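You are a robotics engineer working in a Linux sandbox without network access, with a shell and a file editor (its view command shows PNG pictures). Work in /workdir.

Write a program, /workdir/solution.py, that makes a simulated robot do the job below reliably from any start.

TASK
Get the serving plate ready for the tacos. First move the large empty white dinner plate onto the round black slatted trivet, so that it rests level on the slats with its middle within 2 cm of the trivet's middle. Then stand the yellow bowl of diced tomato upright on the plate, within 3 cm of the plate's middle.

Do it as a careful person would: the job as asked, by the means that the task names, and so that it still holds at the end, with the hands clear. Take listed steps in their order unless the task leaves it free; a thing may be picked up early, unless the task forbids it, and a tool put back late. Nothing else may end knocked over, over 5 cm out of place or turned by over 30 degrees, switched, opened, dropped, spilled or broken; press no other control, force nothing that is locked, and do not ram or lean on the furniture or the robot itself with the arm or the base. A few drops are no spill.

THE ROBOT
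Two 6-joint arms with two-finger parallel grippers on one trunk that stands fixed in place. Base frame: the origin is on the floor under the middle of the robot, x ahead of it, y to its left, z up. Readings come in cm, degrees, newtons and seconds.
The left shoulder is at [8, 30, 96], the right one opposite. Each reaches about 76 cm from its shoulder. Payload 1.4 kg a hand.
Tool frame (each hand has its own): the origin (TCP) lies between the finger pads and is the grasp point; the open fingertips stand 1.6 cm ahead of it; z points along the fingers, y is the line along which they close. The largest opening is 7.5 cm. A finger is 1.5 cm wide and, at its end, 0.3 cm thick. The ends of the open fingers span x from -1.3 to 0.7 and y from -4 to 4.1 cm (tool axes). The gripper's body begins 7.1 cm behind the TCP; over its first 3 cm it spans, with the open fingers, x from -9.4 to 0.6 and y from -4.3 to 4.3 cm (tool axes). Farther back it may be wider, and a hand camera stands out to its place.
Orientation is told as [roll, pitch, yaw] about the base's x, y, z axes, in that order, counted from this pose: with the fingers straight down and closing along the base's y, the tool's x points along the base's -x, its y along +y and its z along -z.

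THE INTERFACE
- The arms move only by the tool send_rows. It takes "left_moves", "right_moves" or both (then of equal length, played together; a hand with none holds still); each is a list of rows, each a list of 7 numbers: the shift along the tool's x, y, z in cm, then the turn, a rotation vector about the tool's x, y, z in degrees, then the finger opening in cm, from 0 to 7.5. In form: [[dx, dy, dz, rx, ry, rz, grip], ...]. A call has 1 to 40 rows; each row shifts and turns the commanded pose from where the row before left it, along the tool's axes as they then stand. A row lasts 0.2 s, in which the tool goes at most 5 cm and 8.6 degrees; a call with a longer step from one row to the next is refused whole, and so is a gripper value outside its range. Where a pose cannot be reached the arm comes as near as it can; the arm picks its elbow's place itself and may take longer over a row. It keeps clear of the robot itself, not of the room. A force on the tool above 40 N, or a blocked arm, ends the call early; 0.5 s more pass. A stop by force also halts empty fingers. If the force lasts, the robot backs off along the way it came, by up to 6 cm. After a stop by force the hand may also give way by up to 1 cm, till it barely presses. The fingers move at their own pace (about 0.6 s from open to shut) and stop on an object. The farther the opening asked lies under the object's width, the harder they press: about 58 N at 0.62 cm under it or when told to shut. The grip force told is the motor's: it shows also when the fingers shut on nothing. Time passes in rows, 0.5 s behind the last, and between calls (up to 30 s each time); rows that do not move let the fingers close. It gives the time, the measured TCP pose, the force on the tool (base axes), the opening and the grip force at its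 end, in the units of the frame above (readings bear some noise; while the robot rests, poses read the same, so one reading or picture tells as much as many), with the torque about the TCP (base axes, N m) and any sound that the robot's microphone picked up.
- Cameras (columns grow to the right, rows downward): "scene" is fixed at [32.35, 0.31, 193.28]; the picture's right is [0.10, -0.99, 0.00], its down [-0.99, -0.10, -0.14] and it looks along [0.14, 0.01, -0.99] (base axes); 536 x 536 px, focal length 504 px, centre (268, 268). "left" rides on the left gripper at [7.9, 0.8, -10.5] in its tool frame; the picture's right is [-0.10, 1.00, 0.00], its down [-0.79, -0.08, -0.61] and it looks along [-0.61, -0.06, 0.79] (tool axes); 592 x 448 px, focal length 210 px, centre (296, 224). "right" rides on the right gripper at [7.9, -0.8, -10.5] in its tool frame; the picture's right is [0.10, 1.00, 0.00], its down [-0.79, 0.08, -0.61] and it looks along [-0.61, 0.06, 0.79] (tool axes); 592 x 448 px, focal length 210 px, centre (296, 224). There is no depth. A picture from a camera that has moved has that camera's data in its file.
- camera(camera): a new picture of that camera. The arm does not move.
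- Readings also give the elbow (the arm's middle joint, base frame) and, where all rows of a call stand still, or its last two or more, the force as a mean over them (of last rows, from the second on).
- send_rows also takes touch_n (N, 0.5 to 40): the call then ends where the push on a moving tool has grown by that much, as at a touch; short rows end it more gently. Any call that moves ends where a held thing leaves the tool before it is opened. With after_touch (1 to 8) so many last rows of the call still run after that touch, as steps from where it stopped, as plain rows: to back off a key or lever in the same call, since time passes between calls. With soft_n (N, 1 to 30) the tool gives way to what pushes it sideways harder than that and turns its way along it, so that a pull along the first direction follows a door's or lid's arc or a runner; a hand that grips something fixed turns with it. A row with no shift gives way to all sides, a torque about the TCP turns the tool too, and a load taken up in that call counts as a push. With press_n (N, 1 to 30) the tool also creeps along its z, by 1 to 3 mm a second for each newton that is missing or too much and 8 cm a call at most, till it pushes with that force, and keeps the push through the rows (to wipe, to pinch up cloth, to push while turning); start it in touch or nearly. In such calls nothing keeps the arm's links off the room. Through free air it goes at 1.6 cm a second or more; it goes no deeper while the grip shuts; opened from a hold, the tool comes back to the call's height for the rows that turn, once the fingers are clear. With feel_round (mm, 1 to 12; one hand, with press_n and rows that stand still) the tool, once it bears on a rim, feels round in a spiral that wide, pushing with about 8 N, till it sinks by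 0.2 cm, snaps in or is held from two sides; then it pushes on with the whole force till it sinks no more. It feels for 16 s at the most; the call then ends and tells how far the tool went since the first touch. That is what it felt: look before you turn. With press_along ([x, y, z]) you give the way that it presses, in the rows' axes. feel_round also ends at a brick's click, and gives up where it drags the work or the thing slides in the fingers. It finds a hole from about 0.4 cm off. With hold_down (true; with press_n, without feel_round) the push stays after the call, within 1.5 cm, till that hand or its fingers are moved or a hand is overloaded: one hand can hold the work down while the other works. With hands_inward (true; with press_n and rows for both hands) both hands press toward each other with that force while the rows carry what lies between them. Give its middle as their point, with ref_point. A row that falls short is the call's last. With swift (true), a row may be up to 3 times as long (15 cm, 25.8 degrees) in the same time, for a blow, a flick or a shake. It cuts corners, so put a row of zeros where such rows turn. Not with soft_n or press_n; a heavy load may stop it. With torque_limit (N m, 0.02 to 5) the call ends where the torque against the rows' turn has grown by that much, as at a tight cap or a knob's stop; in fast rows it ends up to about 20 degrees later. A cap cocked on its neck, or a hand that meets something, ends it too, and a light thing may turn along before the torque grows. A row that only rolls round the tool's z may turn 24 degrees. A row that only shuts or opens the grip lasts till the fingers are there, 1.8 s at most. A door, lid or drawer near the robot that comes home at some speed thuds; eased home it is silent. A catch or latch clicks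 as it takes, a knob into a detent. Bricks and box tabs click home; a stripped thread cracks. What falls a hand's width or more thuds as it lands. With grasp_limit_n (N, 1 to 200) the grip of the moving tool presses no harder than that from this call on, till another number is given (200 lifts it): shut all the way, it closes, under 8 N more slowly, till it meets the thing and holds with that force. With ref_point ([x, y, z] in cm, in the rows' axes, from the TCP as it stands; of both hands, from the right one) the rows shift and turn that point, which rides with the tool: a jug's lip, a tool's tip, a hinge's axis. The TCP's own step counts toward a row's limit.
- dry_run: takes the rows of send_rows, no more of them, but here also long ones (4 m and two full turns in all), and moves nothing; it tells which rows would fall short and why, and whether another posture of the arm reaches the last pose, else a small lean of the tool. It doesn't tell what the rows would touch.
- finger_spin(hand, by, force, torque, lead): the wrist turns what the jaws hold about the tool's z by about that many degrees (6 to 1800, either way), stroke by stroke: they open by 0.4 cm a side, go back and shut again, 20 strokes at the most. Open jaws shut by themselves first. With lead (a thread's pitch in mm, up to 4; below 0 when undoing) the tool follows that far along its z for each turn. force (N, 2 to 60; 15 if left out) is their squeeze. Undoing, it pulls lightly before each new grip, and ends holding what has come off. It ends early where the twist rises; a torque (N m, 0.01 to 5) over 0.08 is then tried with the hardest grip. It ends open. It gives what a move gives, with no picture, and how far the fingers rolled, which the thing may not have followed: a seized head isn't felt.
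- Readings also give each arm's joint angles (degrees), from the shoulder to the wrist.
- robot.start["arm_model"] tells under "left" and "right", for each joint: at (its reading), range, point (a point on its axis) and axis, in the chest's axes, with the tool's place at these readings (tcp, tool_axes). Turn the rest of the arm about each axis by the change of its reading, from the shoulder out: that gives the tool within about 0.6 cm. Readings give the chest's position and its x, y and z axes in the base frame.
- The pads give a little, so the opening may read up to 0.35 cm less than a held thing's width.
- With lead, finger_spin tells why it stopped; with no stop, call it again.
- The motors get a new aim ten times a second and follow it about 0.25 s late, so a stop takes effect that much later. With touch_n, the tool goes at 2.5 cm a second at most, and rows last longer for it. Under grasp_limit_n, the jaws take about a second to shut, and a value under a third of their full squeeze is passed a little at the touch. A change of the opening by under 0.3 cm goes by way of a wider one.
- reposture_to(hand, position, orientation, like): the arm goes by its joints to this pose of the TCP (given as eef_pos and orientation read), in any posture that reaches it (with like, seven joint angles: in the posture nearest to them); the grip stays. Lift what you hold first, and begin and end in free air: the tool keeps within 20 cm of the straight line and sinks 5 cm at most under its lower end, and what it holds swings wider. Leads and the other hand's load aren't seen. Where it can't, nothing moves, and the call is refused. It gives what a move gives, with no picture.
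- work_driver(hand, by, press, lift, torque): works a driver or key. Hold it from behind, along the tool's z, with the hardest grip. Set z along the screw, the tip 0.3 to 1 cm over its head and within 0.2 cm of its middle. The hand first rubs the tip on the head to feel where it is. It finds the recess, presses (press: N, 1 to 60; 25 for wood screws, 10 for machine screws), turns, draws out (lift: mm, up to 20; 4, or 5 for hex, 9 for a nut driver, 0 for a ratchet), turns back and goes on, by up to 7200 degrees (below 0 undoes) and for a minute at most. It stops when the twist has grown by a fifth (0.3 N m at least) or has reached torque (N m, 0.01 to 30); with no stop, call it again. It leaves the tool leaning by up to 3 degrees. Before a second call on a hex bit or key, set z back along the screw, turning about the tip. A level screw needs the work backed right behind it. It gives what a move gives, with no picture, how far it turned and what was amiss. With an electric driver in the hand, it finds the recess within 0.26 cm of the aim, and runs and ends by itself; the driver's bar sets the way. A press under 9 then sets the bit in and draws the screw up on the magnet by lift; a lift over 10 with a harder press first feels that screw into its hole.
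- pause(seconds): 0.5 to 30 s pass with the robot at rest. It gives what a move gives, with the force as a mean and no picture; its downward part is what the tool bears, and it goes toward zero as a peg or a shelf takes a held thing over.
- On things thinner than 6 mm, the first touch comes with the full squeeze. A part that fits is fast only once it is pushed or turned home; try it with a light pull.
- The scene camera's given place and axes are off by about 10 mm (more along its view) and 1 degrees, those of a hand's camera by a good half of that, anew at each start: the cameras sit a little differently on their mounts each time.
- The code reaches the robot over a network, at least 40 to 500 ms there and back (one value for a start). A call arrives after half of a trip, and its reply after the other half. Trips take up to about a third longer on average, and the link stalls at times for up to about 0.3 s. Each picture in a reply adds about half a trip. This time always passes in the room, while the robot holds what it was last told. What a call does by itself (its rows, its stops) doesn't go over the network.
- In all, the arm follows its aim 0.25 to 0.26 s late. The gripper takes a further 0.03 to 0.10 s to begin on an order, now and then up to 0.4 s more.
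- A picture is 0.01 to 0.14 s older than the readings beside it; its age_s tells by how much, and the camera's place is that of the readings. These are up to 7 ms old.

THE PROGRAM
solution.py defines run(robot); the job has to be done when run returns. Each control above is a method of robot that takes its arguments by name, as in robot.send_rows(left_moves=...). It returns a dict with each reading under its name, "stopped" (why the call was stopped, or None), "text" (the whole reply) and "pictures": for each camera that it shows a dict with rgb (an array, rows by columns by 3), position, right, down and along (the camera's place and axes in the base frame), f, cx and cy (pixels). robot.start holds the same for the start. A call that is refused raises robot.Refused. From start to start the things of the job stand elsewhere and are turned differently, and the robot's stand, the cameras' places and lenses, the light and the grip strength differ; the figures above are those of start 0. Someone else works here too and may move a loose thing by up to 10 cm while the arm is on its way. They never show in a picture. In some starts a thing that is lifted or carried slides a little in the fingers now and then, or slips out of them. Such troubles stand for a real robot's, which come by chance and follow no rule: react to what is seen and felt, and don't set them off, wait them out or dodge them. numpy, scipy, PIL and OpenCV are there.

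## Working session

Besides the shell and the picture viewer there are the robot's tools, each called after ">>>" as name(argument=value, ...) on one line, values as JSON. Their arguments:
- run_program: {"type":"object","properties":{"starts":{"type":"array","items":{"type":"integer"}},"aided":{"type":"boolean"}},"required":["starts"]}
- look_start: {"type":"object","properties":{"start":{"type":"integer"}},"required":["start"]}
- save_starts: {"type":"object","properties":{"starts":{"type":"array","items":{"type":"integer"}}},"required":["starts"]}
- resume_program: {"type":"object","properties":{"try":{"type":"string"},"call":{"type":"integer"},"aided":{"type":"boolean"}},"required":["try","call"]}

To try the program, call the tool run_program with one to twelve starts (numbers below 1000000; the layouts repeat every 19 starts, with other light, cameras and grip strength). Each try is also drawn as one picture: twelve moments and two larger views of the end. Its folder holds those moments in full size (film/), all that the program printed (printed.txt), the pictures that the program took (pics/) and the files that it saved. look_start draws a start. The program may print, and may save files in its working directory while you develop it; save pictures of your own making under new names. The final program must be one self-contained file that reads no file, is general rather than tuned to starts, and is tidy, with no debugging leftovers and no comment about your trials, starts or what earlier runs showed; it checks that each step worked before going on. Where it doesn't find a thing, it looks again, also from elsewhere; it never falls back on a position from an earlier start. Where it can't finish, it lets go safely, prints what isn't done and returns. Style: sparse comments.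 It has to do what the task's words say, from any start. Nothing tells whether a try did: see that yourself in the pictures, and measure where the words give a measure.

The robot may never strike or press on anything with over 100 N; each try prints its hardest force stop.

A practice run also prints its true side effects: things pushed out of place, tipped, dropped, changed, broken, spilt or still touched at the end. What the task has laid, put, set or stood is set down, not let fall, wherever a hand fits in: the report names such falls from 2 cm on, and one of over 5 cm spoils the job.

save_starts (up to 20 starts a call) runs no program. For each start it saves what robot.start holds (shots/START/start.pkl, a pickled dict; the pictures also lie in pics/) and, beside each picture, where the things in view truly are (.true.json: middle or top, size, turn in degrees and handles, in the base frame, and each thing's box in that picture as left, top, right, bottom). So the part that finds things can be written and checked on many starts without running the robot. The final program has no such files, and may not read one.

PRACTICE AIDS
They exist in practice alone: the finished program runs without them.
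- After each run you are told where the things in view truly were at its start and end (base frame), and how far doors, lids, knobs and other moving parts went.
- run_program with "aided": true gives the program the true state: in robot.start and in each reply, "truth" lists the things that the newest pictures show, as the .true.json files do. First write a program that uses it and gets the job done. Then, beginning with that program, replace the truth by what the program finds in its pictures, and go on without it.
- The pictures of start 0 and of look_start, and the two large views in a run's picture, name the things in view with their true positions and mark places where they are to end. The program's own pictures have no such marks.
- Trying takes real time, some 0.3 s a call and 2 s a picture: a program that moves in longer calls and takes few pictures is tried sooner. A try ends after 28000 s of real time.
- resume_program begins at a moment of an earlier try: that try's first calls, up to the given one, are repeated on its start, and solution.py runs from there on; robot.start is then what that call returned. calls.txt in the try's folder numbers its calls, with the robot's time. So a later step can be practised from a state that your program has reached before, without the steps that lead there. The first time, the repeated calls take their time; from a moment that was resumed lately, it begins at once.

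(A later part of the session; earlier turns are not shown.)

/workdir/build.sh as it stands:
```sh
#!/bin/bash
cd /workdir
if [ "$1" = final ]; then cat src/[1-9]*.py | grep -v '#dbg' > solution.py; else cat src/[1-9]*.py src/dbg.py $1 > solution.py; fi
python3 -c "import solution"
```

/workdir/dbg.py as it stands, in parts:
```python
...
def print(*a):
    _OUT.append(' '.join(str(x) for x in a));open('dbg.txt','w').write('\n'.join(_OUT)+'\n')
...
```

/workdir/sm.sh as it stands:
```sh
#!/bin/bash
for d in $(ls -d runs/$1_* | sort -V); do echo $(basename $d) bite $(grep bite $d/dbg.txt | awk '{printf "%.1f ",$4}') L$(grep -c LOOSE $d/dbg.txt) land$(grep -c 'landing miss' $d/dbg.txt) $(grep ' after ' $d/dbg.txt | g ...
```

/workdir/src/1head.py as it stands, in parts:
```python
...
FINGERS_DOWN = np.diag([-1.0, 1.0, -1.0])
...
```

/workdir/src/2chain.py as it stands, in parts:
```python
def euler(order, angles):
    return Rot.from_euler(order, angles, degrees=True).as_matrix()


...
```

>>> run_program(starts=[51,59,60,61,62,63,64,65,66,67,68,69], aided=true)

```text
start 51: the program ran to its end; ended at 200 s after 127 calls; force stops 0; side effects: none; picture: runs/034_start51/film.png
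truly, at the start (base frame, cm): dinner plate middle [50.0, -38.6, 91.2], turned 94.0 degrees; trivet middle [45.1, -3.1, 90.8], turned -80.0 degrees; tomato bowl middle [56.2, 15.2, 92.6], turned 26.0 degrees; packet drawer middle [54.6, -38.9, 74.2], slid to 0.0 (shut 0.0, open 34.0); utensil drawer middle [54.6, 45.6, 74.2], slid to 0.0 (shut 0.0, open 34.0); linen drawer middle [54.6, 3.4, 74.2], slid to 0.0 (shut 0.0, open 34.0); small bowl middle [67.0, 49.5, 92.0], turned -90.0 degrees
truly, at the end (base frame, cm): dinner plate middle [44.7, -3.5, 92.8], turned 145.0 degrees; tomato bowl middle [45.2, -3.2, 94.7], turned -5.0 degrees; packet drawer middle [54.6, -38.9, 74.2], slid to 0.0 (shut 0.0, open 34.0); utensil drawer middle [54.6, 45.6, 74.2], slid to 0.0 (shut 0.0, open 34.0); black air fryer plug middle [64.0, -58.8, 106.2], turned -180.0 degrees
truly, parts that move: packet drawer slides from 0 (shut) to 340 (open) mm: 0 at the start, 0 to 0 on the way, 0 at the end; utensil drawer slides from 0 (shut) to 340 (open) mm: 0 at the start, 0 to 0 on the way, 0 at the end; linen drawer slides from 0 (shut) to 340 (open) mm: 0 at the start, 0 to 0 on the way, 0 at the end; lid release button slides from 0 (shut) to 4 (open) mm: -0 at the start, -0 to -0 on the way, -0 at the end; cook button slides from 0 (shut) to 2 (open) mm: -0 at the start, -0 to -0 on the way, -0 at the end; warm button slides from 0 (shut) to 2 (open) mm: -0 at the start, -0 to -0 on the way, -0 at the end
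Setback: stopped in row 11 (left hand): the held thing left the tool; the commanded pose is now the measured one
Setback: stopped in row 10 (left hand): the held thing left the tool; the commanded pose is now the measured one
Setback: stopped in row 10 (left hand): the held thing left the tool; the commanded pose is now the measured one
Done: the plate is on the trivet and the bowl stands on the plate.

start 59: the program ran to its end; ended at 140 s after 87 calls; force stops 0; side effects: none; picture: runs/034_start59/film.png
truly, at the start (base frame, cm): dinner plate middle [52.3, -35.3, 91.2], turned 73.0 degrees; trivet middle [47.5, -2.0, 90.8], turned 124.0 degrees; tomato bowl middle [46.1, 18.7, 92.6], turned 140.0 degrees; packet drawer middle [59.6, -38.9, 74.2], slid to 0.0 (shut 0.0, open 34.0); utensil drawer middle [59.6, 45.6, 74.2], slid to 0.0 (shut 0.0, open 34.0); linen drawer middle [59.6, 3.4, 74.2], slid to 0.0 (shut 0.0, open 34.0)
truly, at the end (base frame, cm): dinner plate middle [48.1, -2.3, 92.8], turned 115.0 degrees; tomato bowl middle [49.6, -2.3, 94.7], turned 108.0 degrees; packet drawer middle [59.6, -38.9, 74.2], slid to 0.0 (shut 0.0, open 34.0)
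truly, parts that move: packet drawer slides from 0 (shut) to 340 (open) mm: 0 at the start, 0 to 0 on the way, 0 at the end; utensil drawer slides from 0 (shut) to 340 (open) mm: 0 at the start, 0 to 0 on the way, 0 at the end; linen drawer slides from 0 (shut) to 340 (open) mm: 0 at the start, 0 to 0 on the way, 0 at the end; lid release button slides from 0 (shut) to 4 (open) mm: -0 at the start, -0 to -0 on the way, -0 at the end; cook button slides from 0 (shut) to 2 (open) mm: -0 at the start, -0 to -0 on the way, -0 at the end
Done: the plate is on the trivet and the bowl stands on the plate.

start 60: the program ran to its end; ended at 103 s after 68 calls; force stops 0; side effects: none; picture: runs/034_start60/film.png
truly, at the start (base frame, cm): dinner plate middle [51.2, -31.9, 91.2], turned 94.0 degrees; trivet middle [55.1, 3.7, 90.8], turned 130.0 degrees; tomato bowl middle [52.8, 30.7, 92.6], turned 137.0 degrees; packet drawer middle [59.6, -33.9, 74.2], slid to 0.0 (shut 0.0, open 34.0); utensil drawer middle [59.6, 50.6, 74.2], slid to 0.0 (shut 0.0, open 34.0); linen drawer middle [59.6, 8.4, 74.2], slid to 0.0 (shut 0.0, open 34.0)
truly, at the end (base frame, cm): dinner plate middle [54.8, 4.0, 92.8], turned 131.0 degrees; tomato bowl middle [54.8, 3.8, 94.7], turned 85.0 degrees
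truly, parts that move: packet drawer slides from 0 (shut) to 340 (open) mm: 0 at the start, 0 to 0 on the way, 0 at the end; utensil drawer slides from 0 (shut) to 340 (open) mm: 0 at the start, 0 to 0 on the way, 0 at the end; linen drawer slides from 0 (shut) to 340 (open) mm: 0 at the start, 0 to 0 on the way, 0 at the end; cook button slides from 0 (shut) to 2 (open) mm: -0 at the start, -0 to -0 on the way, -0 at the end; lid release button slides from 0 (shut) to 4 (open) mm: -0 at the start, -0 to -0 on the way, -0 at the end; warm button slides from 0 (shut) to 2 (open) mm: -0 at the start, -0 to -0 on the way, -0 at the end
Done: the plate is on the trivet and the bowl stands on the plate.

start 61: the program ran to its end; ended at 115 s after 63 calls; force stops 0; side effects: none; picture: runs/034_start61/film.png
truly, at the start (base frame, cm): dinner plate middle [47.0, -34.1, 91.2], turned -84.0 degrees; trivet middle [43.2, -1.5, 90.8], turned 132.0 degrees; tomato bowl middle [50.8, 26.3, 92.6], turned -102.0 degrees; utensil drawer middle [54.6, 45.6, 74.2], slid to 0.0 (shut 0.0, open 34.0); black air fryer plug middle [64.0, -58.8, 106.2], turned -180.0 degrees; small bowl middle [67.0, 49.5, 92.0], turned -90.0 degrees; packet drawer middle [54.6, -38.9, 74.2], slid to 0.0 (shut 0.0, open 34.0)
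truly, at the end (base frame, cm): dinner plate middle [43.6, -1.4, 92.8], turned -43.0 degrees; tomato bowl middle [44.9, -1.6, 94.7], turned -142.0 degrees; packet drawer middle [54.6, -38.9, 74.2], slid to 0.0 (shut 0.0, open 34.0); utensil drawer middle [54.6, 45.6, 74.2], slid to 0.0 (shut 0.0, open 34.0)
truly, parts that move: utensil drawer slides from 0 (shut) to 340 (open) mm: 0 at the start, 0 to 0 on the way, 0 at the end; packet drawer slides from 0 (shut) to 340 (open) mm: 0 at the start, 0 to 0 on the way, 0 at the end; linen drawer slides from 0 (shut) to 340 (open) mm: 0 at the start, 0 to 0 on the way, 0 at the end; lid release button slides from 0 (shut) to 4 (open) mm: -0 at the start, -0 to -0 on the way, -0 at the end; cook button slides from 0 (shut) to 2 (open) mm: -0 at the start, -0 to -0 on the way, -0 at the end
Done: the plate is on the trivet and the bowl stands on the plate.

start 62: the program ran to its end; ended at 122 s after 65 calls; force stops 0; side effects: none; picture: runs/034_start62/film.png
truly, at the start (base frame, cm): dinner plate middle [55.2, -27.7, 91.2], turned -2.0 degrees; trivet middle [55.2, 4.5, 90.8], turned 104.0 degrees; tomato bowl middle [55.4, 26.2, 92.6], turned -180.0 degrees; utensil drawer middle [64.6, 50.6, 74.2], slid to 0.0 (shut 0.0, open 34.0); linen drawer middle [64.6, 8.4, 74.2], slid to 0.0 (shut 0.0, open 34.0); packet drawer middle [64.6, -33.9, 74.2], slid to 0.0 (shut 0.0, open 34.0); small bowl middle [77.0, 54.5, 92.0], turned -90.0 degrees
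truly, at the end (base frame, cm): dinner plate middle [55.4, 4.2, 92.8], turned 28.0 degrees; tomato bowl middle [55.1, 4.4, 94.7], turned 157.0 degrees
truly, parts that move: utensil drawer slides from 0 (shut) to 340 (open) mm: 0 at the start, 0 to 0 on the way, 0 at the end; linen drawer slides from 0 (shut) to 340 (open) mm: 0 at the start, 0 to 0 on the way, 0 at the end; packet drawer slides from 0 (shut) to 340 (open) mm: 0 at the start, 0 to 0 on the way, 0 at the end; lid release button slides from 0 (shut) to 4 (open) mm: -0 at the start, -0 to -0 on the way, -0 at the end; cook button slides from 0 (shut) to 2 (open) mm: -0 at the start, -0 to -0 on the way, -0 at the end
Done: the plate is on the trivet and the bowl stands on the plate.

start 63: the program ran to its end; ended at 128 s after 76 calls; force stops 0; side effects: none; picture: runs/034_start63/film.png
truly, at the start (base frame, cm): dinner plate middle [47.0, -41.4, 91.2], turned -173.0 degrees; trivet middle [50.5, -11.3, 90.8], turned 60.0 degrees; tomato bowl middle [55.0, 29.2, 92.6], turned 37.0 degrees; utensil drawer middle [54.6, 40.6, 74.2], slid to 0.0 (shut 0.0, open 34.0); packet drawer middle [54.6, -43.9, 74.2], slid to 0.0 (shut 0.0, open 34.0); small bowl middle [67.0, 44.5, 92.0], turned -90.0 degrees; linen drawer middle [54.6, -1.6, 74.2], slid to 0.0 (shut 0.0, open 34.0)
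truly, at the end (base frame, cm): dinner plate middle [50.3, -10.5, 92.8], turned -135.0 degrees; tomato bowl middle [49.9, -10.5, 94.7], turned -9.0 degrees; packet drawer middle [54.6, -43.9, 74.2], slid to 0.0 (shut 0.0, open 34.0); small bowl middle [67.0, 44.5, 92.0], turned -90.0 degrees
truly, parts that move: utensil drawer slides from 0 (shut) to 340 (open) mm: 0 at the start, 0 to 0 on the way, 0 at the end; packet drawer slides from 0 (shut) to 340 (open) mm: 0 at the start, 0 to 0 on the way, 0 at the end; linen drawer slides from 0 (shut) to 340 (open) mm: 0 at the start, 0 to 0 on the way, 0 at the end; cook button slides from 0 (shut) to 2 (open) mm: -0 at the start, -0 to -0 on the way, -0 at the end; lid release button slides from 0 (shut) to 4 (open) mm: -0 at the start, -0 to -0 on the way, -0 at the end
Done: the plate is on the trivet and the bowl stands on the plate.

start 64: the program ran to its end; ended at 97 s after 63 calls; force stops 0; side effects: none; picture: runs/034_start64/film.png
truly, at the start (base frame, cm): dinner plate middle [47.1, -29.1, 91.2], turned -166.0 degrees; trivet middle [52.8, -0.4, 90.8], turned -100.0 degrees; tomato bowl middle [42.9, 31.8, 92.6], turned 87.0 degrees; black air fryer plug middle [64.0, -53.8, 106.2], turned -180.0 degrees; utensil drawer middle [54.6, 50.6, 74.2], slid to 0.0 (shut 0.0, open 34.0); linen drawer middle [54.6, 8.4, 74.2], slid to 0.0 (shut 0.0, open 34.0); packet drawer middle [54.6, -33.9, 74.2], slid to 0.0 (shut 0.0, open 34.0)
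truly, at the end (base frame, cm): dinner plate middle [52.7, -0.3, 92.8], turned -145.0 degrees; tomato bowl middle [52.2, -0.5, 94.7], turned 47.0 degrees; packet drawer middle [54.6, -33.9, 74.2], slid to 0.0 (shut 0.0, open 34.0); black air fryer plug middle [64.0, -53.8, 106.2], turned -180.0 degrees
truly, parts that move: utensil drawer slides from 0 (shut) to 340 (open) mm: 0 at the start, 0 to 0 on the way, 0 at the end; linen drawer slides from 0 (shut) to 340 (open) mm: 0 at the start, 0 to 0 on the way, 0 at the end; packet drawer slides from 0 (shut) to 340 (open) mm: 0 at the start, 0 to 0 on the way, 0 at the end; cook button slides from 0 (shut) to 2 (open) mm: -0 at the start, -0 to -0 on the way, -0 at the end; lid release button slides from 0 (shut) to 4 (open) mm: -0 at the start, -0 to -0 on the way, -0 at the end; warm button slides from 0 (shut) to 2 (open) mm: -0 at the start, -0 to -0 on the way, -0 at the end
Done: the plate is on the trivet and the bowl stands on the plate.

start 65: the program ran to its end; ended at 144 s after 69 calls; force stops 0; side effects: none; picture: runs/034_start65/film.png
truly, at the start (base frame, cm): dinner plate middle [55.0, -23.0, 91.2], turned -90.0 degrees; trivet middle [54.3, 4.1, 90.8], turned 130.0 degrees; tomato bowl middle [66.0, 30.2, 92.6], turned 100.0 degrees; packet drawer middle [59.6, -28.9, 74.2], slid to 0.0 (shut 0.0, open 34.0); linen drawer middle [59.6, 13.4, 74.2], slid to 0.0 (shut 0.0, open 34.0); utensil drawer middle [59.6, 55.6, 74.2], slid to 0.0 (shut 0.0, open 34.0)
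truly, at the end (base frame, cm): dinner plate middle [54.1, 4.2, 92.8], turned -62.0 degrees; tomato bowl middle [54.0, 4.2, 94.7], turned 64.0 degrees; black air fryer plug middle [69.0, -48.8, 106.2], turned -180.0 degrees; packet drawer middle [59.6, -28.9, 74.2], slid to 0.0 (shut 0.0, open 34.0)
truly, parts that move: packet drawer slides from 0 (shut) to 340 (open) mm: 0 at the start, 0 to 0 on the way, 0 at the end; linen drawer slides from 0 (shut) to 340 (open) mm: 0 at the start, 0 to 0 on the way, 0 at the end; utensil drawer slides from 0 (shut) to 340 (open) mm: 0 at the start, 0 to 0 on the way, 0 at the end; cook button slides from 0 (shut) to 2 (open) mm: -0 at the start, -0 to -0 on the way, -0 at the end; lid release button slides from 0 (shut) to 4 (open) mm: -0 at the start, -0 to -0 on the way, -0 at the end; warm button slides from 0 (shut) to 2 (open) mm: -0 at the start, -0 to -0 on the way, -0 at the end
Done: the plate is on the trivet and the bowl stands on the plate.

start 66: the program ran to its end; ended at 90 s after 63 calls; force stops 0; side effects: none; picture: runs/034_start66/film.png
truly, at the start (base frame, cm): dinner plate middle [46.3, -17.1, 91.2], turned -175.0 degrees; trivet middle [44.8, 8.5, 90.8], turned -13.0 degrees; tomato bowl middle [55.6, 27.7, 92.6], turned -78.0 degrees; packet drawer middle [54.6, -28.9, 74.2], slid to 0.0 (shut 0.0, open 34.0); linen drawer middle [54.6, 13.4, 74.2], slid to 0.0 (shut 0.0, open 34.0); utensil drawer middle [54.6, 55.6, 74.2], slid to 0.0 (shut 0.0, open 34.0)
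truly, at the end (base frame, cm): dinner plate middle [44.7, 8.3, 92.8], turned -151.0 degrees; trivet middle [44.8, 8.5, 90.8], turned -14.0 degrees; tomato bowl middle [44.7, 8.3, 94.7], turned -109.0 degrees; black air fryer plug middle [64.0, -48.8, 106.2], turned -180.0 degrees; packet drawer middle [54.6, -28.9, 74.2], slid to 0.0 (shut 0.0, open 34.0)
truly, parts that move: packet drawer slides from 0 (shut) to 340 (open) mm: 0 at the start, 0 to 0 on the way, 0 at the end; linen drawer slides from 0 (shut) to 340 (open) mm: 0 at the start, 0 to 0 on the way, 0 at the end; utensil drawer slides from 0 (shut) to 340 (open) mm: 0 at the start, 0 to 0 on the way, 0 at the end; lid release button slides from 0 (shut) to 4 (open) mm: -0 at the start, -0 to -0 on the way, -0 at the end; cook button slides from 0 (shut) to 2 (open) mm: -0 at the start, -0 to -0 on the way, -0 at the end
Done: the plate is on the trivet and the bowl stands on the plate.

start 67: the program ran to its end; ended at 90 s after 63 calls; force stops 0; side effects: none; picture: runs/034_start67/film.png
truly, at the start (base frame, cm): dinner plate middle [48.0, -21.4, 91.2], turned -9.0 degrees; trivet middle [51.2, 8.7, 90.8], turned -24.0 degrees; tomato bowl middle [57.0, 28.8, 92.6], turned -14.0 degrees; packet drawer middle [54.6, -33.9, 74.2], slid to 0.0 (shut 0.0, open 34.0); utensil drawer middle [54.6, 50.6, 74.2], slid to 0.0 (shut 0.0, open 34.0); linen drawer middle [54.6, 8.4, 74.2], slid to 0.0 (shut 0.0, open 34.0); small bowl middle [67.0, 54.5, 92.0], turned -90.0 degrees
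truly, at the end (base frame, cm): dinner plate middle [51.1, 9.0, 92.8], turned 19.0 degrees; tomato bowl middle [50.9, 8.8, 94.7], turned -39.0 degrees; packet drawer middle [54.6, -33.9, 74.2], slid to 0.0 (shut 0.0, open 34.0); black air fryer plug middle [64.0, -53.8, 106.2], turned -180.0 degrees; utensil drawer middle [54.6, 50.6, 74.2], slid to 0.0 (shut 0.0, open 34.0)
truly, parts that move: packet drawer slides from 0 (shut) to 340 (open) mm: 0 at the start, 0 to 0 on the way, 0 at the end; utensil drawer slides from 0 (shut) to 340 (open) mm: 0 at the start, 0 to 0 on the way, 0 at the end; linen drawer slides from 0 (shut) to 340 (open) mm: 0 at the start, 0 to 0 on the way, 0 at the end; cook button slides from 0 (shut) to 2 (open) mm: -0 at the start, -0 to -0 on the way, -0 at the end; lid release button slides from 0 (shut) to 4 (open) mm: -0 at the start, -0 to -0 on the way, -0 at the end; warm button slides from 0 (shut) to 2 (open) mm: -0 at the start, -0 to -0 on the way, -0 at the end
Done: the plate is on the trivet and the bowl stands on the plate.

start 68: the program ran to its end; ended at 122 s after 85 calls; force stops 0; side effects: none; picture: runs/034_start68/film.png
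truly, at the start (base frame, cm): dinner plate middle [53.5, -31.7, 91.2], turned 0.0 degrees; trivet middle [47.5, -5.3, 90.8], turned 150.0 degrees; tomato bowl middle [63.1, 34.4, 92.6], turned 172.0 degrees; packet drawer middle [59.6, -38.9, 74.2], slid to 0.0 (shut 0.0, open 34.0); utensil drawer middle [59.6, 45.6, 74.2], slid to 0.0 (shut 0.0, open 34.0); linen drawer middle [59.6, 3.4, 74.2], slid to 0.0 (shut 0.0, open 34.0)
truly, at the end (base frame, cm): dinner plate middle [47.9, -5.3, 92.8], turned 34.0 degrees; tomato bowl middle [49.7, -5.1, 94.7], turned 132.0 degrees
truly, parts that move: packet drawer slides from 0 (shut) to 340 (open) mm: 0 at the start, 0 to 0 on the way, 0 at the end; utensil drawer slides from 0 (shut) to 340 (open) mm: 0 at the start, 0 to 0 on the way, 0 at the end; linen drawer slides from 0 (shut) to 340 (open) mm: 0 at the start, 0 to 0 on the way, 0 at the end; lid release button slides from 0 (shut) to 4 (open) mm: -0 at the start, -0 to -0 on the way, -0 at the end; cook button slides from 0 (shut) to 2 (open) mm: -0 at the start, -0 to -0 on the way, -0 at the end; warm button slides from 0 (shut) to 2 (open) mm: -0 at the start, -0 to -0 on the way, -0 at the end
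Setback: the bowl does not sit firmly in the fingers
Done: the plate is on the trivet and the bowl stands on the plate.

start 69: the program ran to its end; ended at 183 s after 121 calls; force stops 0; side effects: none; picture: runs/034_start69/film.png
truly, at the start (base frame, cm): dinner plate middle [49.1, -39.7, 91.2], turned -89.0 degrees; trivet middle [42.9, 5.5, 90.8], turned -91.0 degrees; tomato bowl middle [54.9, 30.1, 92.6], turned 76.0 degrees; utensil drawer middle [54.6, 45.6, 74.2], slid to 0.0 (shut 0.0, open 34.0); packet drawer middle [54.6, -38.9, 74.2], slid to 0.0 (shut 0.0, open 34.0); linen drawer middle [54.6, 3.4, 74.2], slid to 0.0 (shut 0.0, open 34.0); small bowl middle [67.0, 49.5, 92.0], turned -90.0 degrees
truly, at the end (base frame, cm): dinner plate middle [42.9, 5.6, 92.8], turned -33.0 degrees; tomato bowl middle [44.2, 5.6, 94.7], turned 68.0 degrees; packet drawer middle [54.6, -38.9, 74.2], slid to 0.0 (shut 0.0, open 34.0); black air fryer plug middle [64.0, -58.8, 106.2], turned -180.0 degrees
truly, parts that move: utensil drawer slides from 0 (shut) to 340 (open) mm: 0 at the start, 0 to 0 on the way, 0 at the end; packet drawer slides from 0 (shut) to 340 (open) mm: 0 at the start, 0 to 0 on the way, 0 at the end; linen drawer slides from 0 (shut) to 340 (open) mm: 0 at the start, 0 to 0 on the way, 0 at the end; lid release button slides from 0 (shut) to 4 (open) mm: -0 at the start, -0 to -0 on the way, -0 at the end
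Setback: the bowl has slid in the fingers
Setback: stopped in row 14 (left hand): the held thing left the tool; the commanded pose is now the measured one
Setback: the bowl does not sit firmly in the fingers
Done: the plate is on the trivet and the bowl stands on the plate.
```

```bash
cd /workdir && ./sm.sh 034 | cut -c1-220; for s in 51 69 68; do echo == $s; grep -h 'shut\|inspect\|STOP\|SETBACK\|survey\|bite\|LOOSE' runs/034_start$s/dbg.txt | awk '$1>62' | sed 's/ F \[[^]]*\]//; s/  */ /g; s/array//g; s/lag \[[^]]*\]//; s/miss.*err//; s/"left joints[^"]*"//; s/((.T.*((.B/B/' | cut -c1-165 | head -34; done
```

```text
034_start51 bite 4.0 4.0 3.9 3.5 3.3 2.9 2.8 2.3 2.4 2.5 2.5 2.5 2.5 2.4 2.4 2.5 L1 land1 tilt 0.9 tilt 0.7 true 0 0 0
034_start59 bite 2.5 2.4 3.8 3.9 3.8 3.8 3.8 3.9 2.5 2.5 2.4 2.4 2.4 2.4 2.5 L0 land1 tilt 0.6 tilt 0.3 true 0 0 0
034_start60 bite 4.0 4.1 4.0 4.2 4.2 4.3 2.4 2.2 2.2 2.0 2.1 2.1 L0 land1 tilt 1.0 tilt 0.8 true 0 0 0
034_start61 bite 3.9 3.8 4.1 4.3 4.6 4.7 2.2 2.1 2.1 2.2 2.2 2.3 L0 land1 tilt 0.7 tilt 0.8 true 0 0 0
034_start62 bite 3.9 3.9 3.6 3.8 3.8 4.0 2.4 2.4 2.2 2.2 2.2 L0 land1 tilt 0.8 tilt 0.4 true 0 0 0
034_start63 bite 3.9 4.0 3.9 3.8 3.8 3.7 3.6 3.6 3.5 3.4 3.3 2.3 2.5 2.5 2.2 2.2 2.2 L0 land1 tilt 0.6 tilt 0.7 true 0 0 0
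034_start64 bite 3.7 3.7 3.7 3.5 3.6 3.7 2.5 2.4 2.6 2.4 2.3 2.3 L0 land1 tilt 0.6 tilt 0.6 true 0 0 0
034_start65 bite 3.7 3.6 3.6 3.6 3.9 4.0 2.1 2.1 2.1 2.1 2.1 2.1 2.1 L0 land1 tilt 0.5 tilt 0.6 true 0 0 0
034_start66 bite 4.0 3.9 4.0 4.2 4.2 4.2 2.4 2.3 2.3 2.2 2.3 L0 land1 tilt 0.5 tilt 1.0 true 0 0 0
034_start67 bite 3.7 3.8 4.0 4.2 4.1 3.9 2.0 1.9 2.0 1.9 2.0 L0 land1 tilt 0.9 tilt 0.4 true 0 0 0
034_start68 bite 3.9 4.0 4.0 3.9 4.1 4.2 2.4 0.7 2.4 2.3 1.9 1.9 2.0 L0 land1 tilt 0.4 tilt 0.2 true 0 0 0
034_start69 bite 4.0 4.1 4.2 4.3 4.2 4.1 1.9 1.7 2.4 2.4 0.6 2.3 2.3 2.2 2.2 2.2 L0 land1 tilt 1.0 tilt 1.0 true 0 0 0
== 51
 62.5 p18 survey B', [56.2, 15.2, 92.6], 0), ([ 0.25, 2.77, -0.07]))
 78.7 p22 shut [50.96 16.13 94.52]  p 70.6 w 0.67 37.1
 80.9 p23 inspect [50.92 15.86 96.31]  p 70.9 w 0.67 share 0.68 moved [-0.43 -0.9 0.08] n [-2.91 1.19]  [-0.09 -0.28 0.32] ('B', [55.6, 13.7, 94.4], 3)
 80.9 p23 bite 2.34
 85.6 p24 STOP [ 51.74 16.39 103.49]  p 70.4 w 0.0 [, 'stopped in row 11 (left hand): the held thing left the tool; the commanded pose is now the measured one']
 85.6 p24 SETBACK stopped in row 11 (left hand): the held thing left the tool; the commanded pose is now the measured one
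 93.7 p25 survey B', [52.1, 16.0, 92.6], 0), ([ 0.17, 2.83, -0.07]))
109.5 p29 shut [47.14 17.87 94.41]  p 70.6 w 0.65 36.5
111.6 p30 inspect [47.36 18.3 95.91]  p 71.0 w 0.65 share 0.68 moved [-0.4 -1.01 0.08] n [-2.8 0.31]  [ 0. -0.08 0.22] ('B', [52.0, 15.9, 94.1], 3)
111.6 p30 bite 2.39
115.4 p31 STOP [ 48.52 19.09 100.93]  p 70.3 w 0.06 [, 'stopped in row 10 (left hand): the held thing left the tool; the commanded pose is now the measured one']
115.4 p31 SETBACK stopped in row 10 (left hand): the held thing left the tool; the commanded pose is now the measured one
122.7 p32 survey B', [53.1, 16.8, 92.6], 0), ([ 0.25, 2.8 , -0.07]))
138.0 p36 shut [48.09 18.35 94.36]  p 71.0 w 0.67 51.7
140.2 p36 shut [48.06 18.39 94.31]  p 71.2 w 0.68 41.9
142.3 p37 inspect [48.22 18.84 95.83]  p 71.4 w 0.68 share 0.69 moved [-0.41 -0.79 0.28] n [-3.17 0.52]  [-0.01 -0.11 0.29] ('B', [52.9, 16.8, 94.1], 3)
142.3 p37 bite 2.52
146.1 p38 STOP [ 49.26 19.45 101.1 ]  p 71.2 w 0.0 [, 'stopped in row 10 (left hand): the held thing left the tool; the commanded pose is now the measured one']
146.1 p38 SETBACK stopped in row 10 (left hand): the held thing left the tool; the commanded pose is now the measured one
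153.5 p39 survey B', [56.3, 17.1, 92.6], 0), ([ 0.24, 2.77, -0.07]))
169.1 p43 shut [51.31 18.53 94.43]  p 70.8 w 0.6 31.3
171.5 p44 inspect [51.48 18.92 95.83]  p 71.0 w 0.6 share 0.69 moved [-0.41 -0.96 0.2 ] n [-4.42 -1.96]  [-0.04 -0.22 0.36] ('B', [56.2, 16.9, 94.0], 5)
171.5 p44 bite 2.46
174.2 p45 inspect [50.92 17.56 97.02]  p 73.5 w 0.6 share 0.67 moved [-0. -0.03 0.01] n [-1.17 0.07]  [-0.03 -0.42 0.16] ('B', [55.7, 15.8, 95.2], 1)
174.2 p45 bite 2.47
178.2 p47 inspect [ 50.7 17.59 102.3 ]  p 73.4 w 0.6 share 0.68 moved [ 0.05 -0. 0. ] n [-1.36 -0.07]  [ 0.1 -0.39 0.16] ('B', [55.4, 15.8, 100.5], 1)
178.2 p47 bite 2.46
183.0 p48 inspect [ 43.06 3.46 102.16]  p 73.8 w 0.6 share 0.68 moved [-0.01 0.03 -0.02] n [-0.96 0.17]  [-0.1 -0.63 0.26] ('B', [46.9, 0.4, 100.2], 1)
183.0 p48 bite 2.44
186.3 p49 inspect [41.57 0.1 99.51]  p 73.5 w 0.6 share 0.68 moved [-0. 0.02 -0. ] n [-0.99 0.67]  [-0.21 -0.68 0.33] ('B', [45.5, -2.9, 97.5], 1)
186.3 p49 bite 2.44
188.4 p50 inspect [41.37 -0.15 98.42]  p 73.7 w 0.6 share 0.67 moved [0. 0.05 0.03] n [-0.43 0.57]  [-0.21 -0.7 0.36] ('B', [45.3, -3.1, 96.4], 1)
188.4 p50 bite 2.51
199.1 p52 survey B', [45.2, -3.2, 94.7], 0), ([ 0.09, 2.58, -0.02]))
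== 69
 70.9 p21 shut [49.9 30.14 94.37]  p 70.4 w 0.57 32.6
 73.6 p22 inspect [50.13 30.08 96.04]  p 70.6 w 0.54 share 0.71 moved [ 0.03 -0.38 -0.39] n [-3.45 -2.35]  [ 0. -0.12 0.02] ('B', [55.4, 29.8, 94.0], 4)
 73.6 p22 bite 1.90
 76.0 p23 inspect [47.69 25.97 96.51]  p 74.1 w 0.41 share 0.71 moved [ 0.12 -0.05 -0.2 ] n [-0.28 -1.83]  [ 0.17 -0.34 0.07] ('B', [52.9, 25.6, 93.9], 2)
 76.0 p23 bite 1.66
 76.0 p24 SETBACK the bowl has slid in the fingers
 88.5 p25 survey B', [52.7, 25.3, 92.6], 0), ([ 1.28, 2.17, -0.07]))
100.6 p29 shut [47.71 25.9 94.24]  p 70.5 w 0.57 30.2
102.6 p30 inspect [47.69 26.18 95.71]  p 71.2 w 0.57 share 0.68 moved [-0.15 -0.84 -0.01] n [-2. -0.6]  [ 0.17 -0.06 0.01] ('B', [52.6, 24.9, 94.0], 2)
102.6 p30 bite 2.36
106.3 p32 inspect [ 47.76 27. 101.9 ]  p 72.4 w 0.57 share 0.68 moved [-0.05 -0.03 0.01] n [-0.78 -0.35]  [ 0.21 -0.06 0.01] ('B', [52.6, 25.7, 100.1], 1)
106.3 p32 bite 2.38
110.0 p32 STOP [ 44.22 16.01 102.4 ]  p 70.7 w 0.0 [, 'stopped in row 14 (left hand): the held thing left the tool; the commanded pose is now the measured one']
110.0 p32 SETBACK stopped in row 14 (left hand): the held thing left the tool; the commanded pose is now the measured one
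116.9 p33 survey B', [52.0, 20.3, 94.1], 48), ([ 2.2 , 3.45, -1.57]))
130.3 p37 shut [48.17 21.34 96.81]  p 49.5 w 0.43 30.9
134.7 p38 inspect [48.8 19.73 97.16]  p 69.1 w 0.41 share 0.68 moved [ 0.67 0.08 -1.83] n [ -1.54 -15.89]  [ 0.16 -1.03 0.02] ('B', [54.5, 21.4, 93.8], 17)
134.7 p38 bite 0.55
134.7 p38 SETBACK the bowl does not sit firmly in the fingers
147.1 p39 survey B', [53.9, 21.3, 92.6], 0), ([ 1.33, 2.12, -0.07]))
159.1 p43 shut [48.92 22.2 94.3 ]  p 70.2 w 0.51 29.8
161.2 p44 inspect [48.84 22.48 95.83]  p 71.3 w 0.51 share 0.70 moved [-0.2 -0.67 -0. ] n [-3.71 -1.98]  [ 0.01 -0.13 0.03] ('B', [53.8, 21.0, 94.1], 4)
161.2 p44 bite 2.26
164.9 p46 inspect [ 49.03 22.96 102.02]  p 73.9 w 0.51 share 0.69 moved [-0.03 0.01 -0. ] n [-0.77 -0.4 ]  [ 0.21 -0.01 -0. ] ('B', [53.8, 21.4, 100.1], 1)
164.9 p46 bite 2.26
168.7 p47 inspect [ 41.81 11.38 101.36]  p 75.1 w 0.46 share 0.69 moved [ 0.11 0.12 -0.09] n [ 0.06 -1.37]  [ 0.18 -0.35 0.14] ('B', [46.2, 9.1, 99.1], 2)
168.7 p47 bite 2.17
171.8 p48 inspect [39.88 8.14 98.62]  p 74.5 w 0.46 share 0.64 moved [-0.07 -0.01 -0.04] n [0.5 0.03]  [ 0.16 -0.31 0.2 ] ('B', [44.2, 5.8, 96.3], 1)
171.8 p48 bite 2.16
173.6 p49 inspect [39.89 8.02 97.99]  p 74.3 w 0.46 share 0.59 moved [0.07 0.06 0.08] n [0.35 0.44]  [ 0.14 -0.27 0.28] ('B', [44.3, 5.7, 95.7], 1)
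173.6 p49 bite 2.23
183.0 p51 survey B', [44.2, 5.6, 94.7], 0), ([ 1.22, 1.97, -0.02]))
== 68
 66.1 p21 shut [57.45 34.69 95.38]  p 66.1 w 0.54 30.0
 68.1 p22 inspect [57.55 34.79 96.63]  p 65.9 w 0.54 share 0.71 moved [ 0.01 -0.61 -0.06] n [-6.56 -1.33]  [-0.51 0.65 1.36] ('B', [63.2, 34.0, 94.0], 7)
 68.1 p22 bite 2.37
 72.4 p23 inspect [51.19 18.13 97.62]  p 71.3 w 0.33 share 0.74 moved [ 0.66 0.51 -1.77] n [-0.57 -5.42]  [-0.21 -0.36 1.3 ] ('B', [56.9, 17.0, 92.8], 6)
 72.4 p23 bite 0.73
 72.4 p23 SETBACK the bowl does not sit firmly in the fingers
 83.3 p24 survey B', [55.9, 15.7, 92.6], 0), ([-1.42, 1.03, -0.07]))
 96.8 p28 shut [50.64 17.6 95.43]  p 70.9 w 0.48 30.6
 98.8 p29 inspect [50.8 18.11 96.75]  p 71.2 w 0.48 share 0.71 moved [-0.24 -0.41 0.03] n [-2.32 0.22]  [-0.07 0.12 1.28] ('B', [55.7, 16.2, 93.8], 2)
 98.8 p29 bite 2.38
102.3 p31 inspect [ 51.06 18.59 103.42]  p 72.2 w 0.48 share 0.67 moved [ 0.01 -0.06 -0.05] n [-1.95 -0.29]  [0.01 0.13 1.11] ('B', [55.9, 16.6, 100.5], 1)
102.3 p31 bite 2.27
106.7 p32 inspect [ 46.49 2.22 103.47]  p 72.9 w 0.36 share 0.65 moved [ 0.35 0.23 -0.41] n [-4.08 -4.56]  [-0.31 -0.83 1.18] ('B', [51.1, -0.1, 100.0], 6)
106.7 p32 bite 1.88
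109.3 p33 inspect [ 45.15 -2.21 101.11]  p 72.1 w 0.36 share 0.72 moved [-0.03 -0. 0.01] n [-0.75 0.18]  [-0.28 -0.78 1.24] ('B', [49.7, -4.6, 97.6], 1)
109.3 p33 bite 1.88
110.9 p34 inspect [ 45.16 -2.68 100. ]  p 72.2 w 0.36 share 0.67 moved [0. 0.04 0.08] n [-0.48 0.07]  [-0.27 -0.81 1.41] ('B', [49.7, -5.0, 96.4], 1)
110.9 p34 bite 2.02
122.3 p36 survey B', [49.7, -5.1, 94.7], 0), ([-1.46, 1.14, -0.02]))
```

```bash
cd /workdir && awk '$2>78 && $2<86' runs/034_start51/calls.txt; awk '$2>109 && $2<116' runs/034_start51/calls.txt; awk '$2>105 && $2<111' runs/034_start69/calls.txt; awk '$2>66 && $2<73' runs/034_start68/calls.txt; grep -h LOOSE runs/034_start51/dbg.txt | cut -c1-150; cat > t1.py <<'E'
LIM=40;D=[0.5,0.2,5.6];N=10
def run(robot):
    def show(r,p):
        T={x['name']:x for x in p.get('truth',[])}
        print(r['clock'],r['left_eef_pos'],r['left_grip_width'],r['left_finger_force'],r['stopped'],[(T[n]['centre'],T[n]['tilt']) for n in ('tomato bowl',) if n in T]);return r
    r=robot.start
    R=euler("xyz",r['left_orientation'])@FINGERS_DOWN
    d=R.T@np.array(D)/N
    robot.camera(camera='left');show(r,robot.camera(camera='scene'))
    r=show(robot.send_rows(left_moves=[[*map(float,d),0,0,0,0]]*N,grasp_limit_n=LIM),robot.camera(camera='scene'))
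    r=show(robot.pause(seconds=1.5),robot.camera(camera='scene'))
E
./build.sh t1.py
```

```text
50 78.7 s send_rows
51 80.9 s send_rows
52 81.1 s camera
53 81.7 s camera
54 85.6 s send_rows
69 109.5 s send_rows
70 111.6 s send_rows
71 111.9 s camera
72 112.5 s camera
73 115.4 s send_rows
72 106.3 s send_rows
73 106.5 s camera
74 110.0 s send_rows
47 66.1 s send_rows
48 68.1 s send_rows
49 68.1 s camera
50 72.4 s send_rows
51 72.5 s camera
 30.6 p6 LOOSE [ 39.96 -34.1   96.17] lag [0.4  0.15 2.34] p 6.3 F [-0.8, 0.3, -8.2] w 1.48 2.5
```

>>> resume_program(try="034_start51", call=51, aided=true)

```text
start 51: the program ran to its end; ended at 88 s after 6 calls; force stops 0; side effects: tomato bowl was let fall 4 cm into its place; picture: runs/035_start51/film.png
truly, at the start (base frame, cm): dinner plate middle [50.0, -38.6, 91.2], turned 94.0 degrees; trivet middle [45.1, -3.1, 90.8], turned -80.0 degrees; tomato bowl middle [56.2, 15.2, 92.6], turned 26.0 degrees; packet drawer middle [54.6, -38.9, 74.2], slid to 0.0 (shut 0.0, open 34.0); utensil drawer middle [54.6, 45.6, 74.2], slid to 0.0 (shut 0.0, open 34.0); linen drawer middle [54.6, 3.4, 74.2], slid to 0.0 (shut 0.0, open 34.0); small bowl middle [67.0, 49.5, 92.0], turned -90.0 degrees
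truly, at the end (base frame, cm): dinner plate middle [44.7, -3.5, 92.8], turned 145.0 degrees; tomato bowl middle [52.2, 15.6, 92.6], turned 18.0 degrees; lid release button middle [78.5, 8.0, 102.8], slid to -0.0 (shut 0.0, open 0.4); linen drawer middle [54.6, 3.4, 74.2], slid to 0.0 (shut 0.0, open 34.0); potato wedge bag middle [80.8, 27.1, 92.0]; cook button middle [81.0, -7.1, 96.3], slid to -0.0 (shut 0.0, open 0.2); small bowl middle [67.0, 49.5, 92.0], turned -90.0 degrees; inner pot middle [87.5, 1.8, 99.8], turned -124.0 degrees; rice cooker middle [88.0, 1.4, 98.2], turned -124.0 degrees; packet drawer middle [54.6, -38.9, 74.2], slid to 0.0 (shut 0.0, open 34.0); warm button middle [84.3, -8.7, 96.3], slid to -0.0 (shut 0.0, open 0.2); utensil drawer middle [54.6, 45.6, 74.2], slid to 0.0 (shut 0.0, open 34.0); black air fryer plug middle [64.0, -58.8, 106.2], turned -180.0 degrees
truly, parts that move: packet drawer slides from 0 (shut) to 340 (open) mm: 0 at the start, 0 to 0 on the way, 0 at the end; utensil drawer slides from 0 (shut) to 340 (open) mm: 0 at the start, 0 to 0 on the way, 0 at the end; linen drawer slides from 0 (shut) to 340 (open) mm: 0 at the start, 0 to 0 on the way, 0 at the end; lid release button slides from 0 (shut) to 4 (open) mm: -0 at the start, -0 to -0 on the way, -0 at the end; warm button slides from 0 (shut) to 2 (open) mm: -0 at the start, -0 to -0 on the way, -0 at the end; cook button slides from 0 (shut) to 2 (open) mm: -0 at the start, -0 to -0 on the way, -0 at the end
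80.9 [50.92, 15.87, 96.32] 0.67 37.0 None [([55.6, 13.7, 94.4], 3)]
84.9 [51.83, 15.71, 103.59] 0.0 30.7 stopped in row 10 (left hand): the held thing left the tool; the commanded pose is now the measured one [([52.2, 15.6, 92.6], 0)]
87.5 [51.83, 15.71, 103.59] 0.0 31.4 None [([52.2, 15.6, 92.6], 0)]
```

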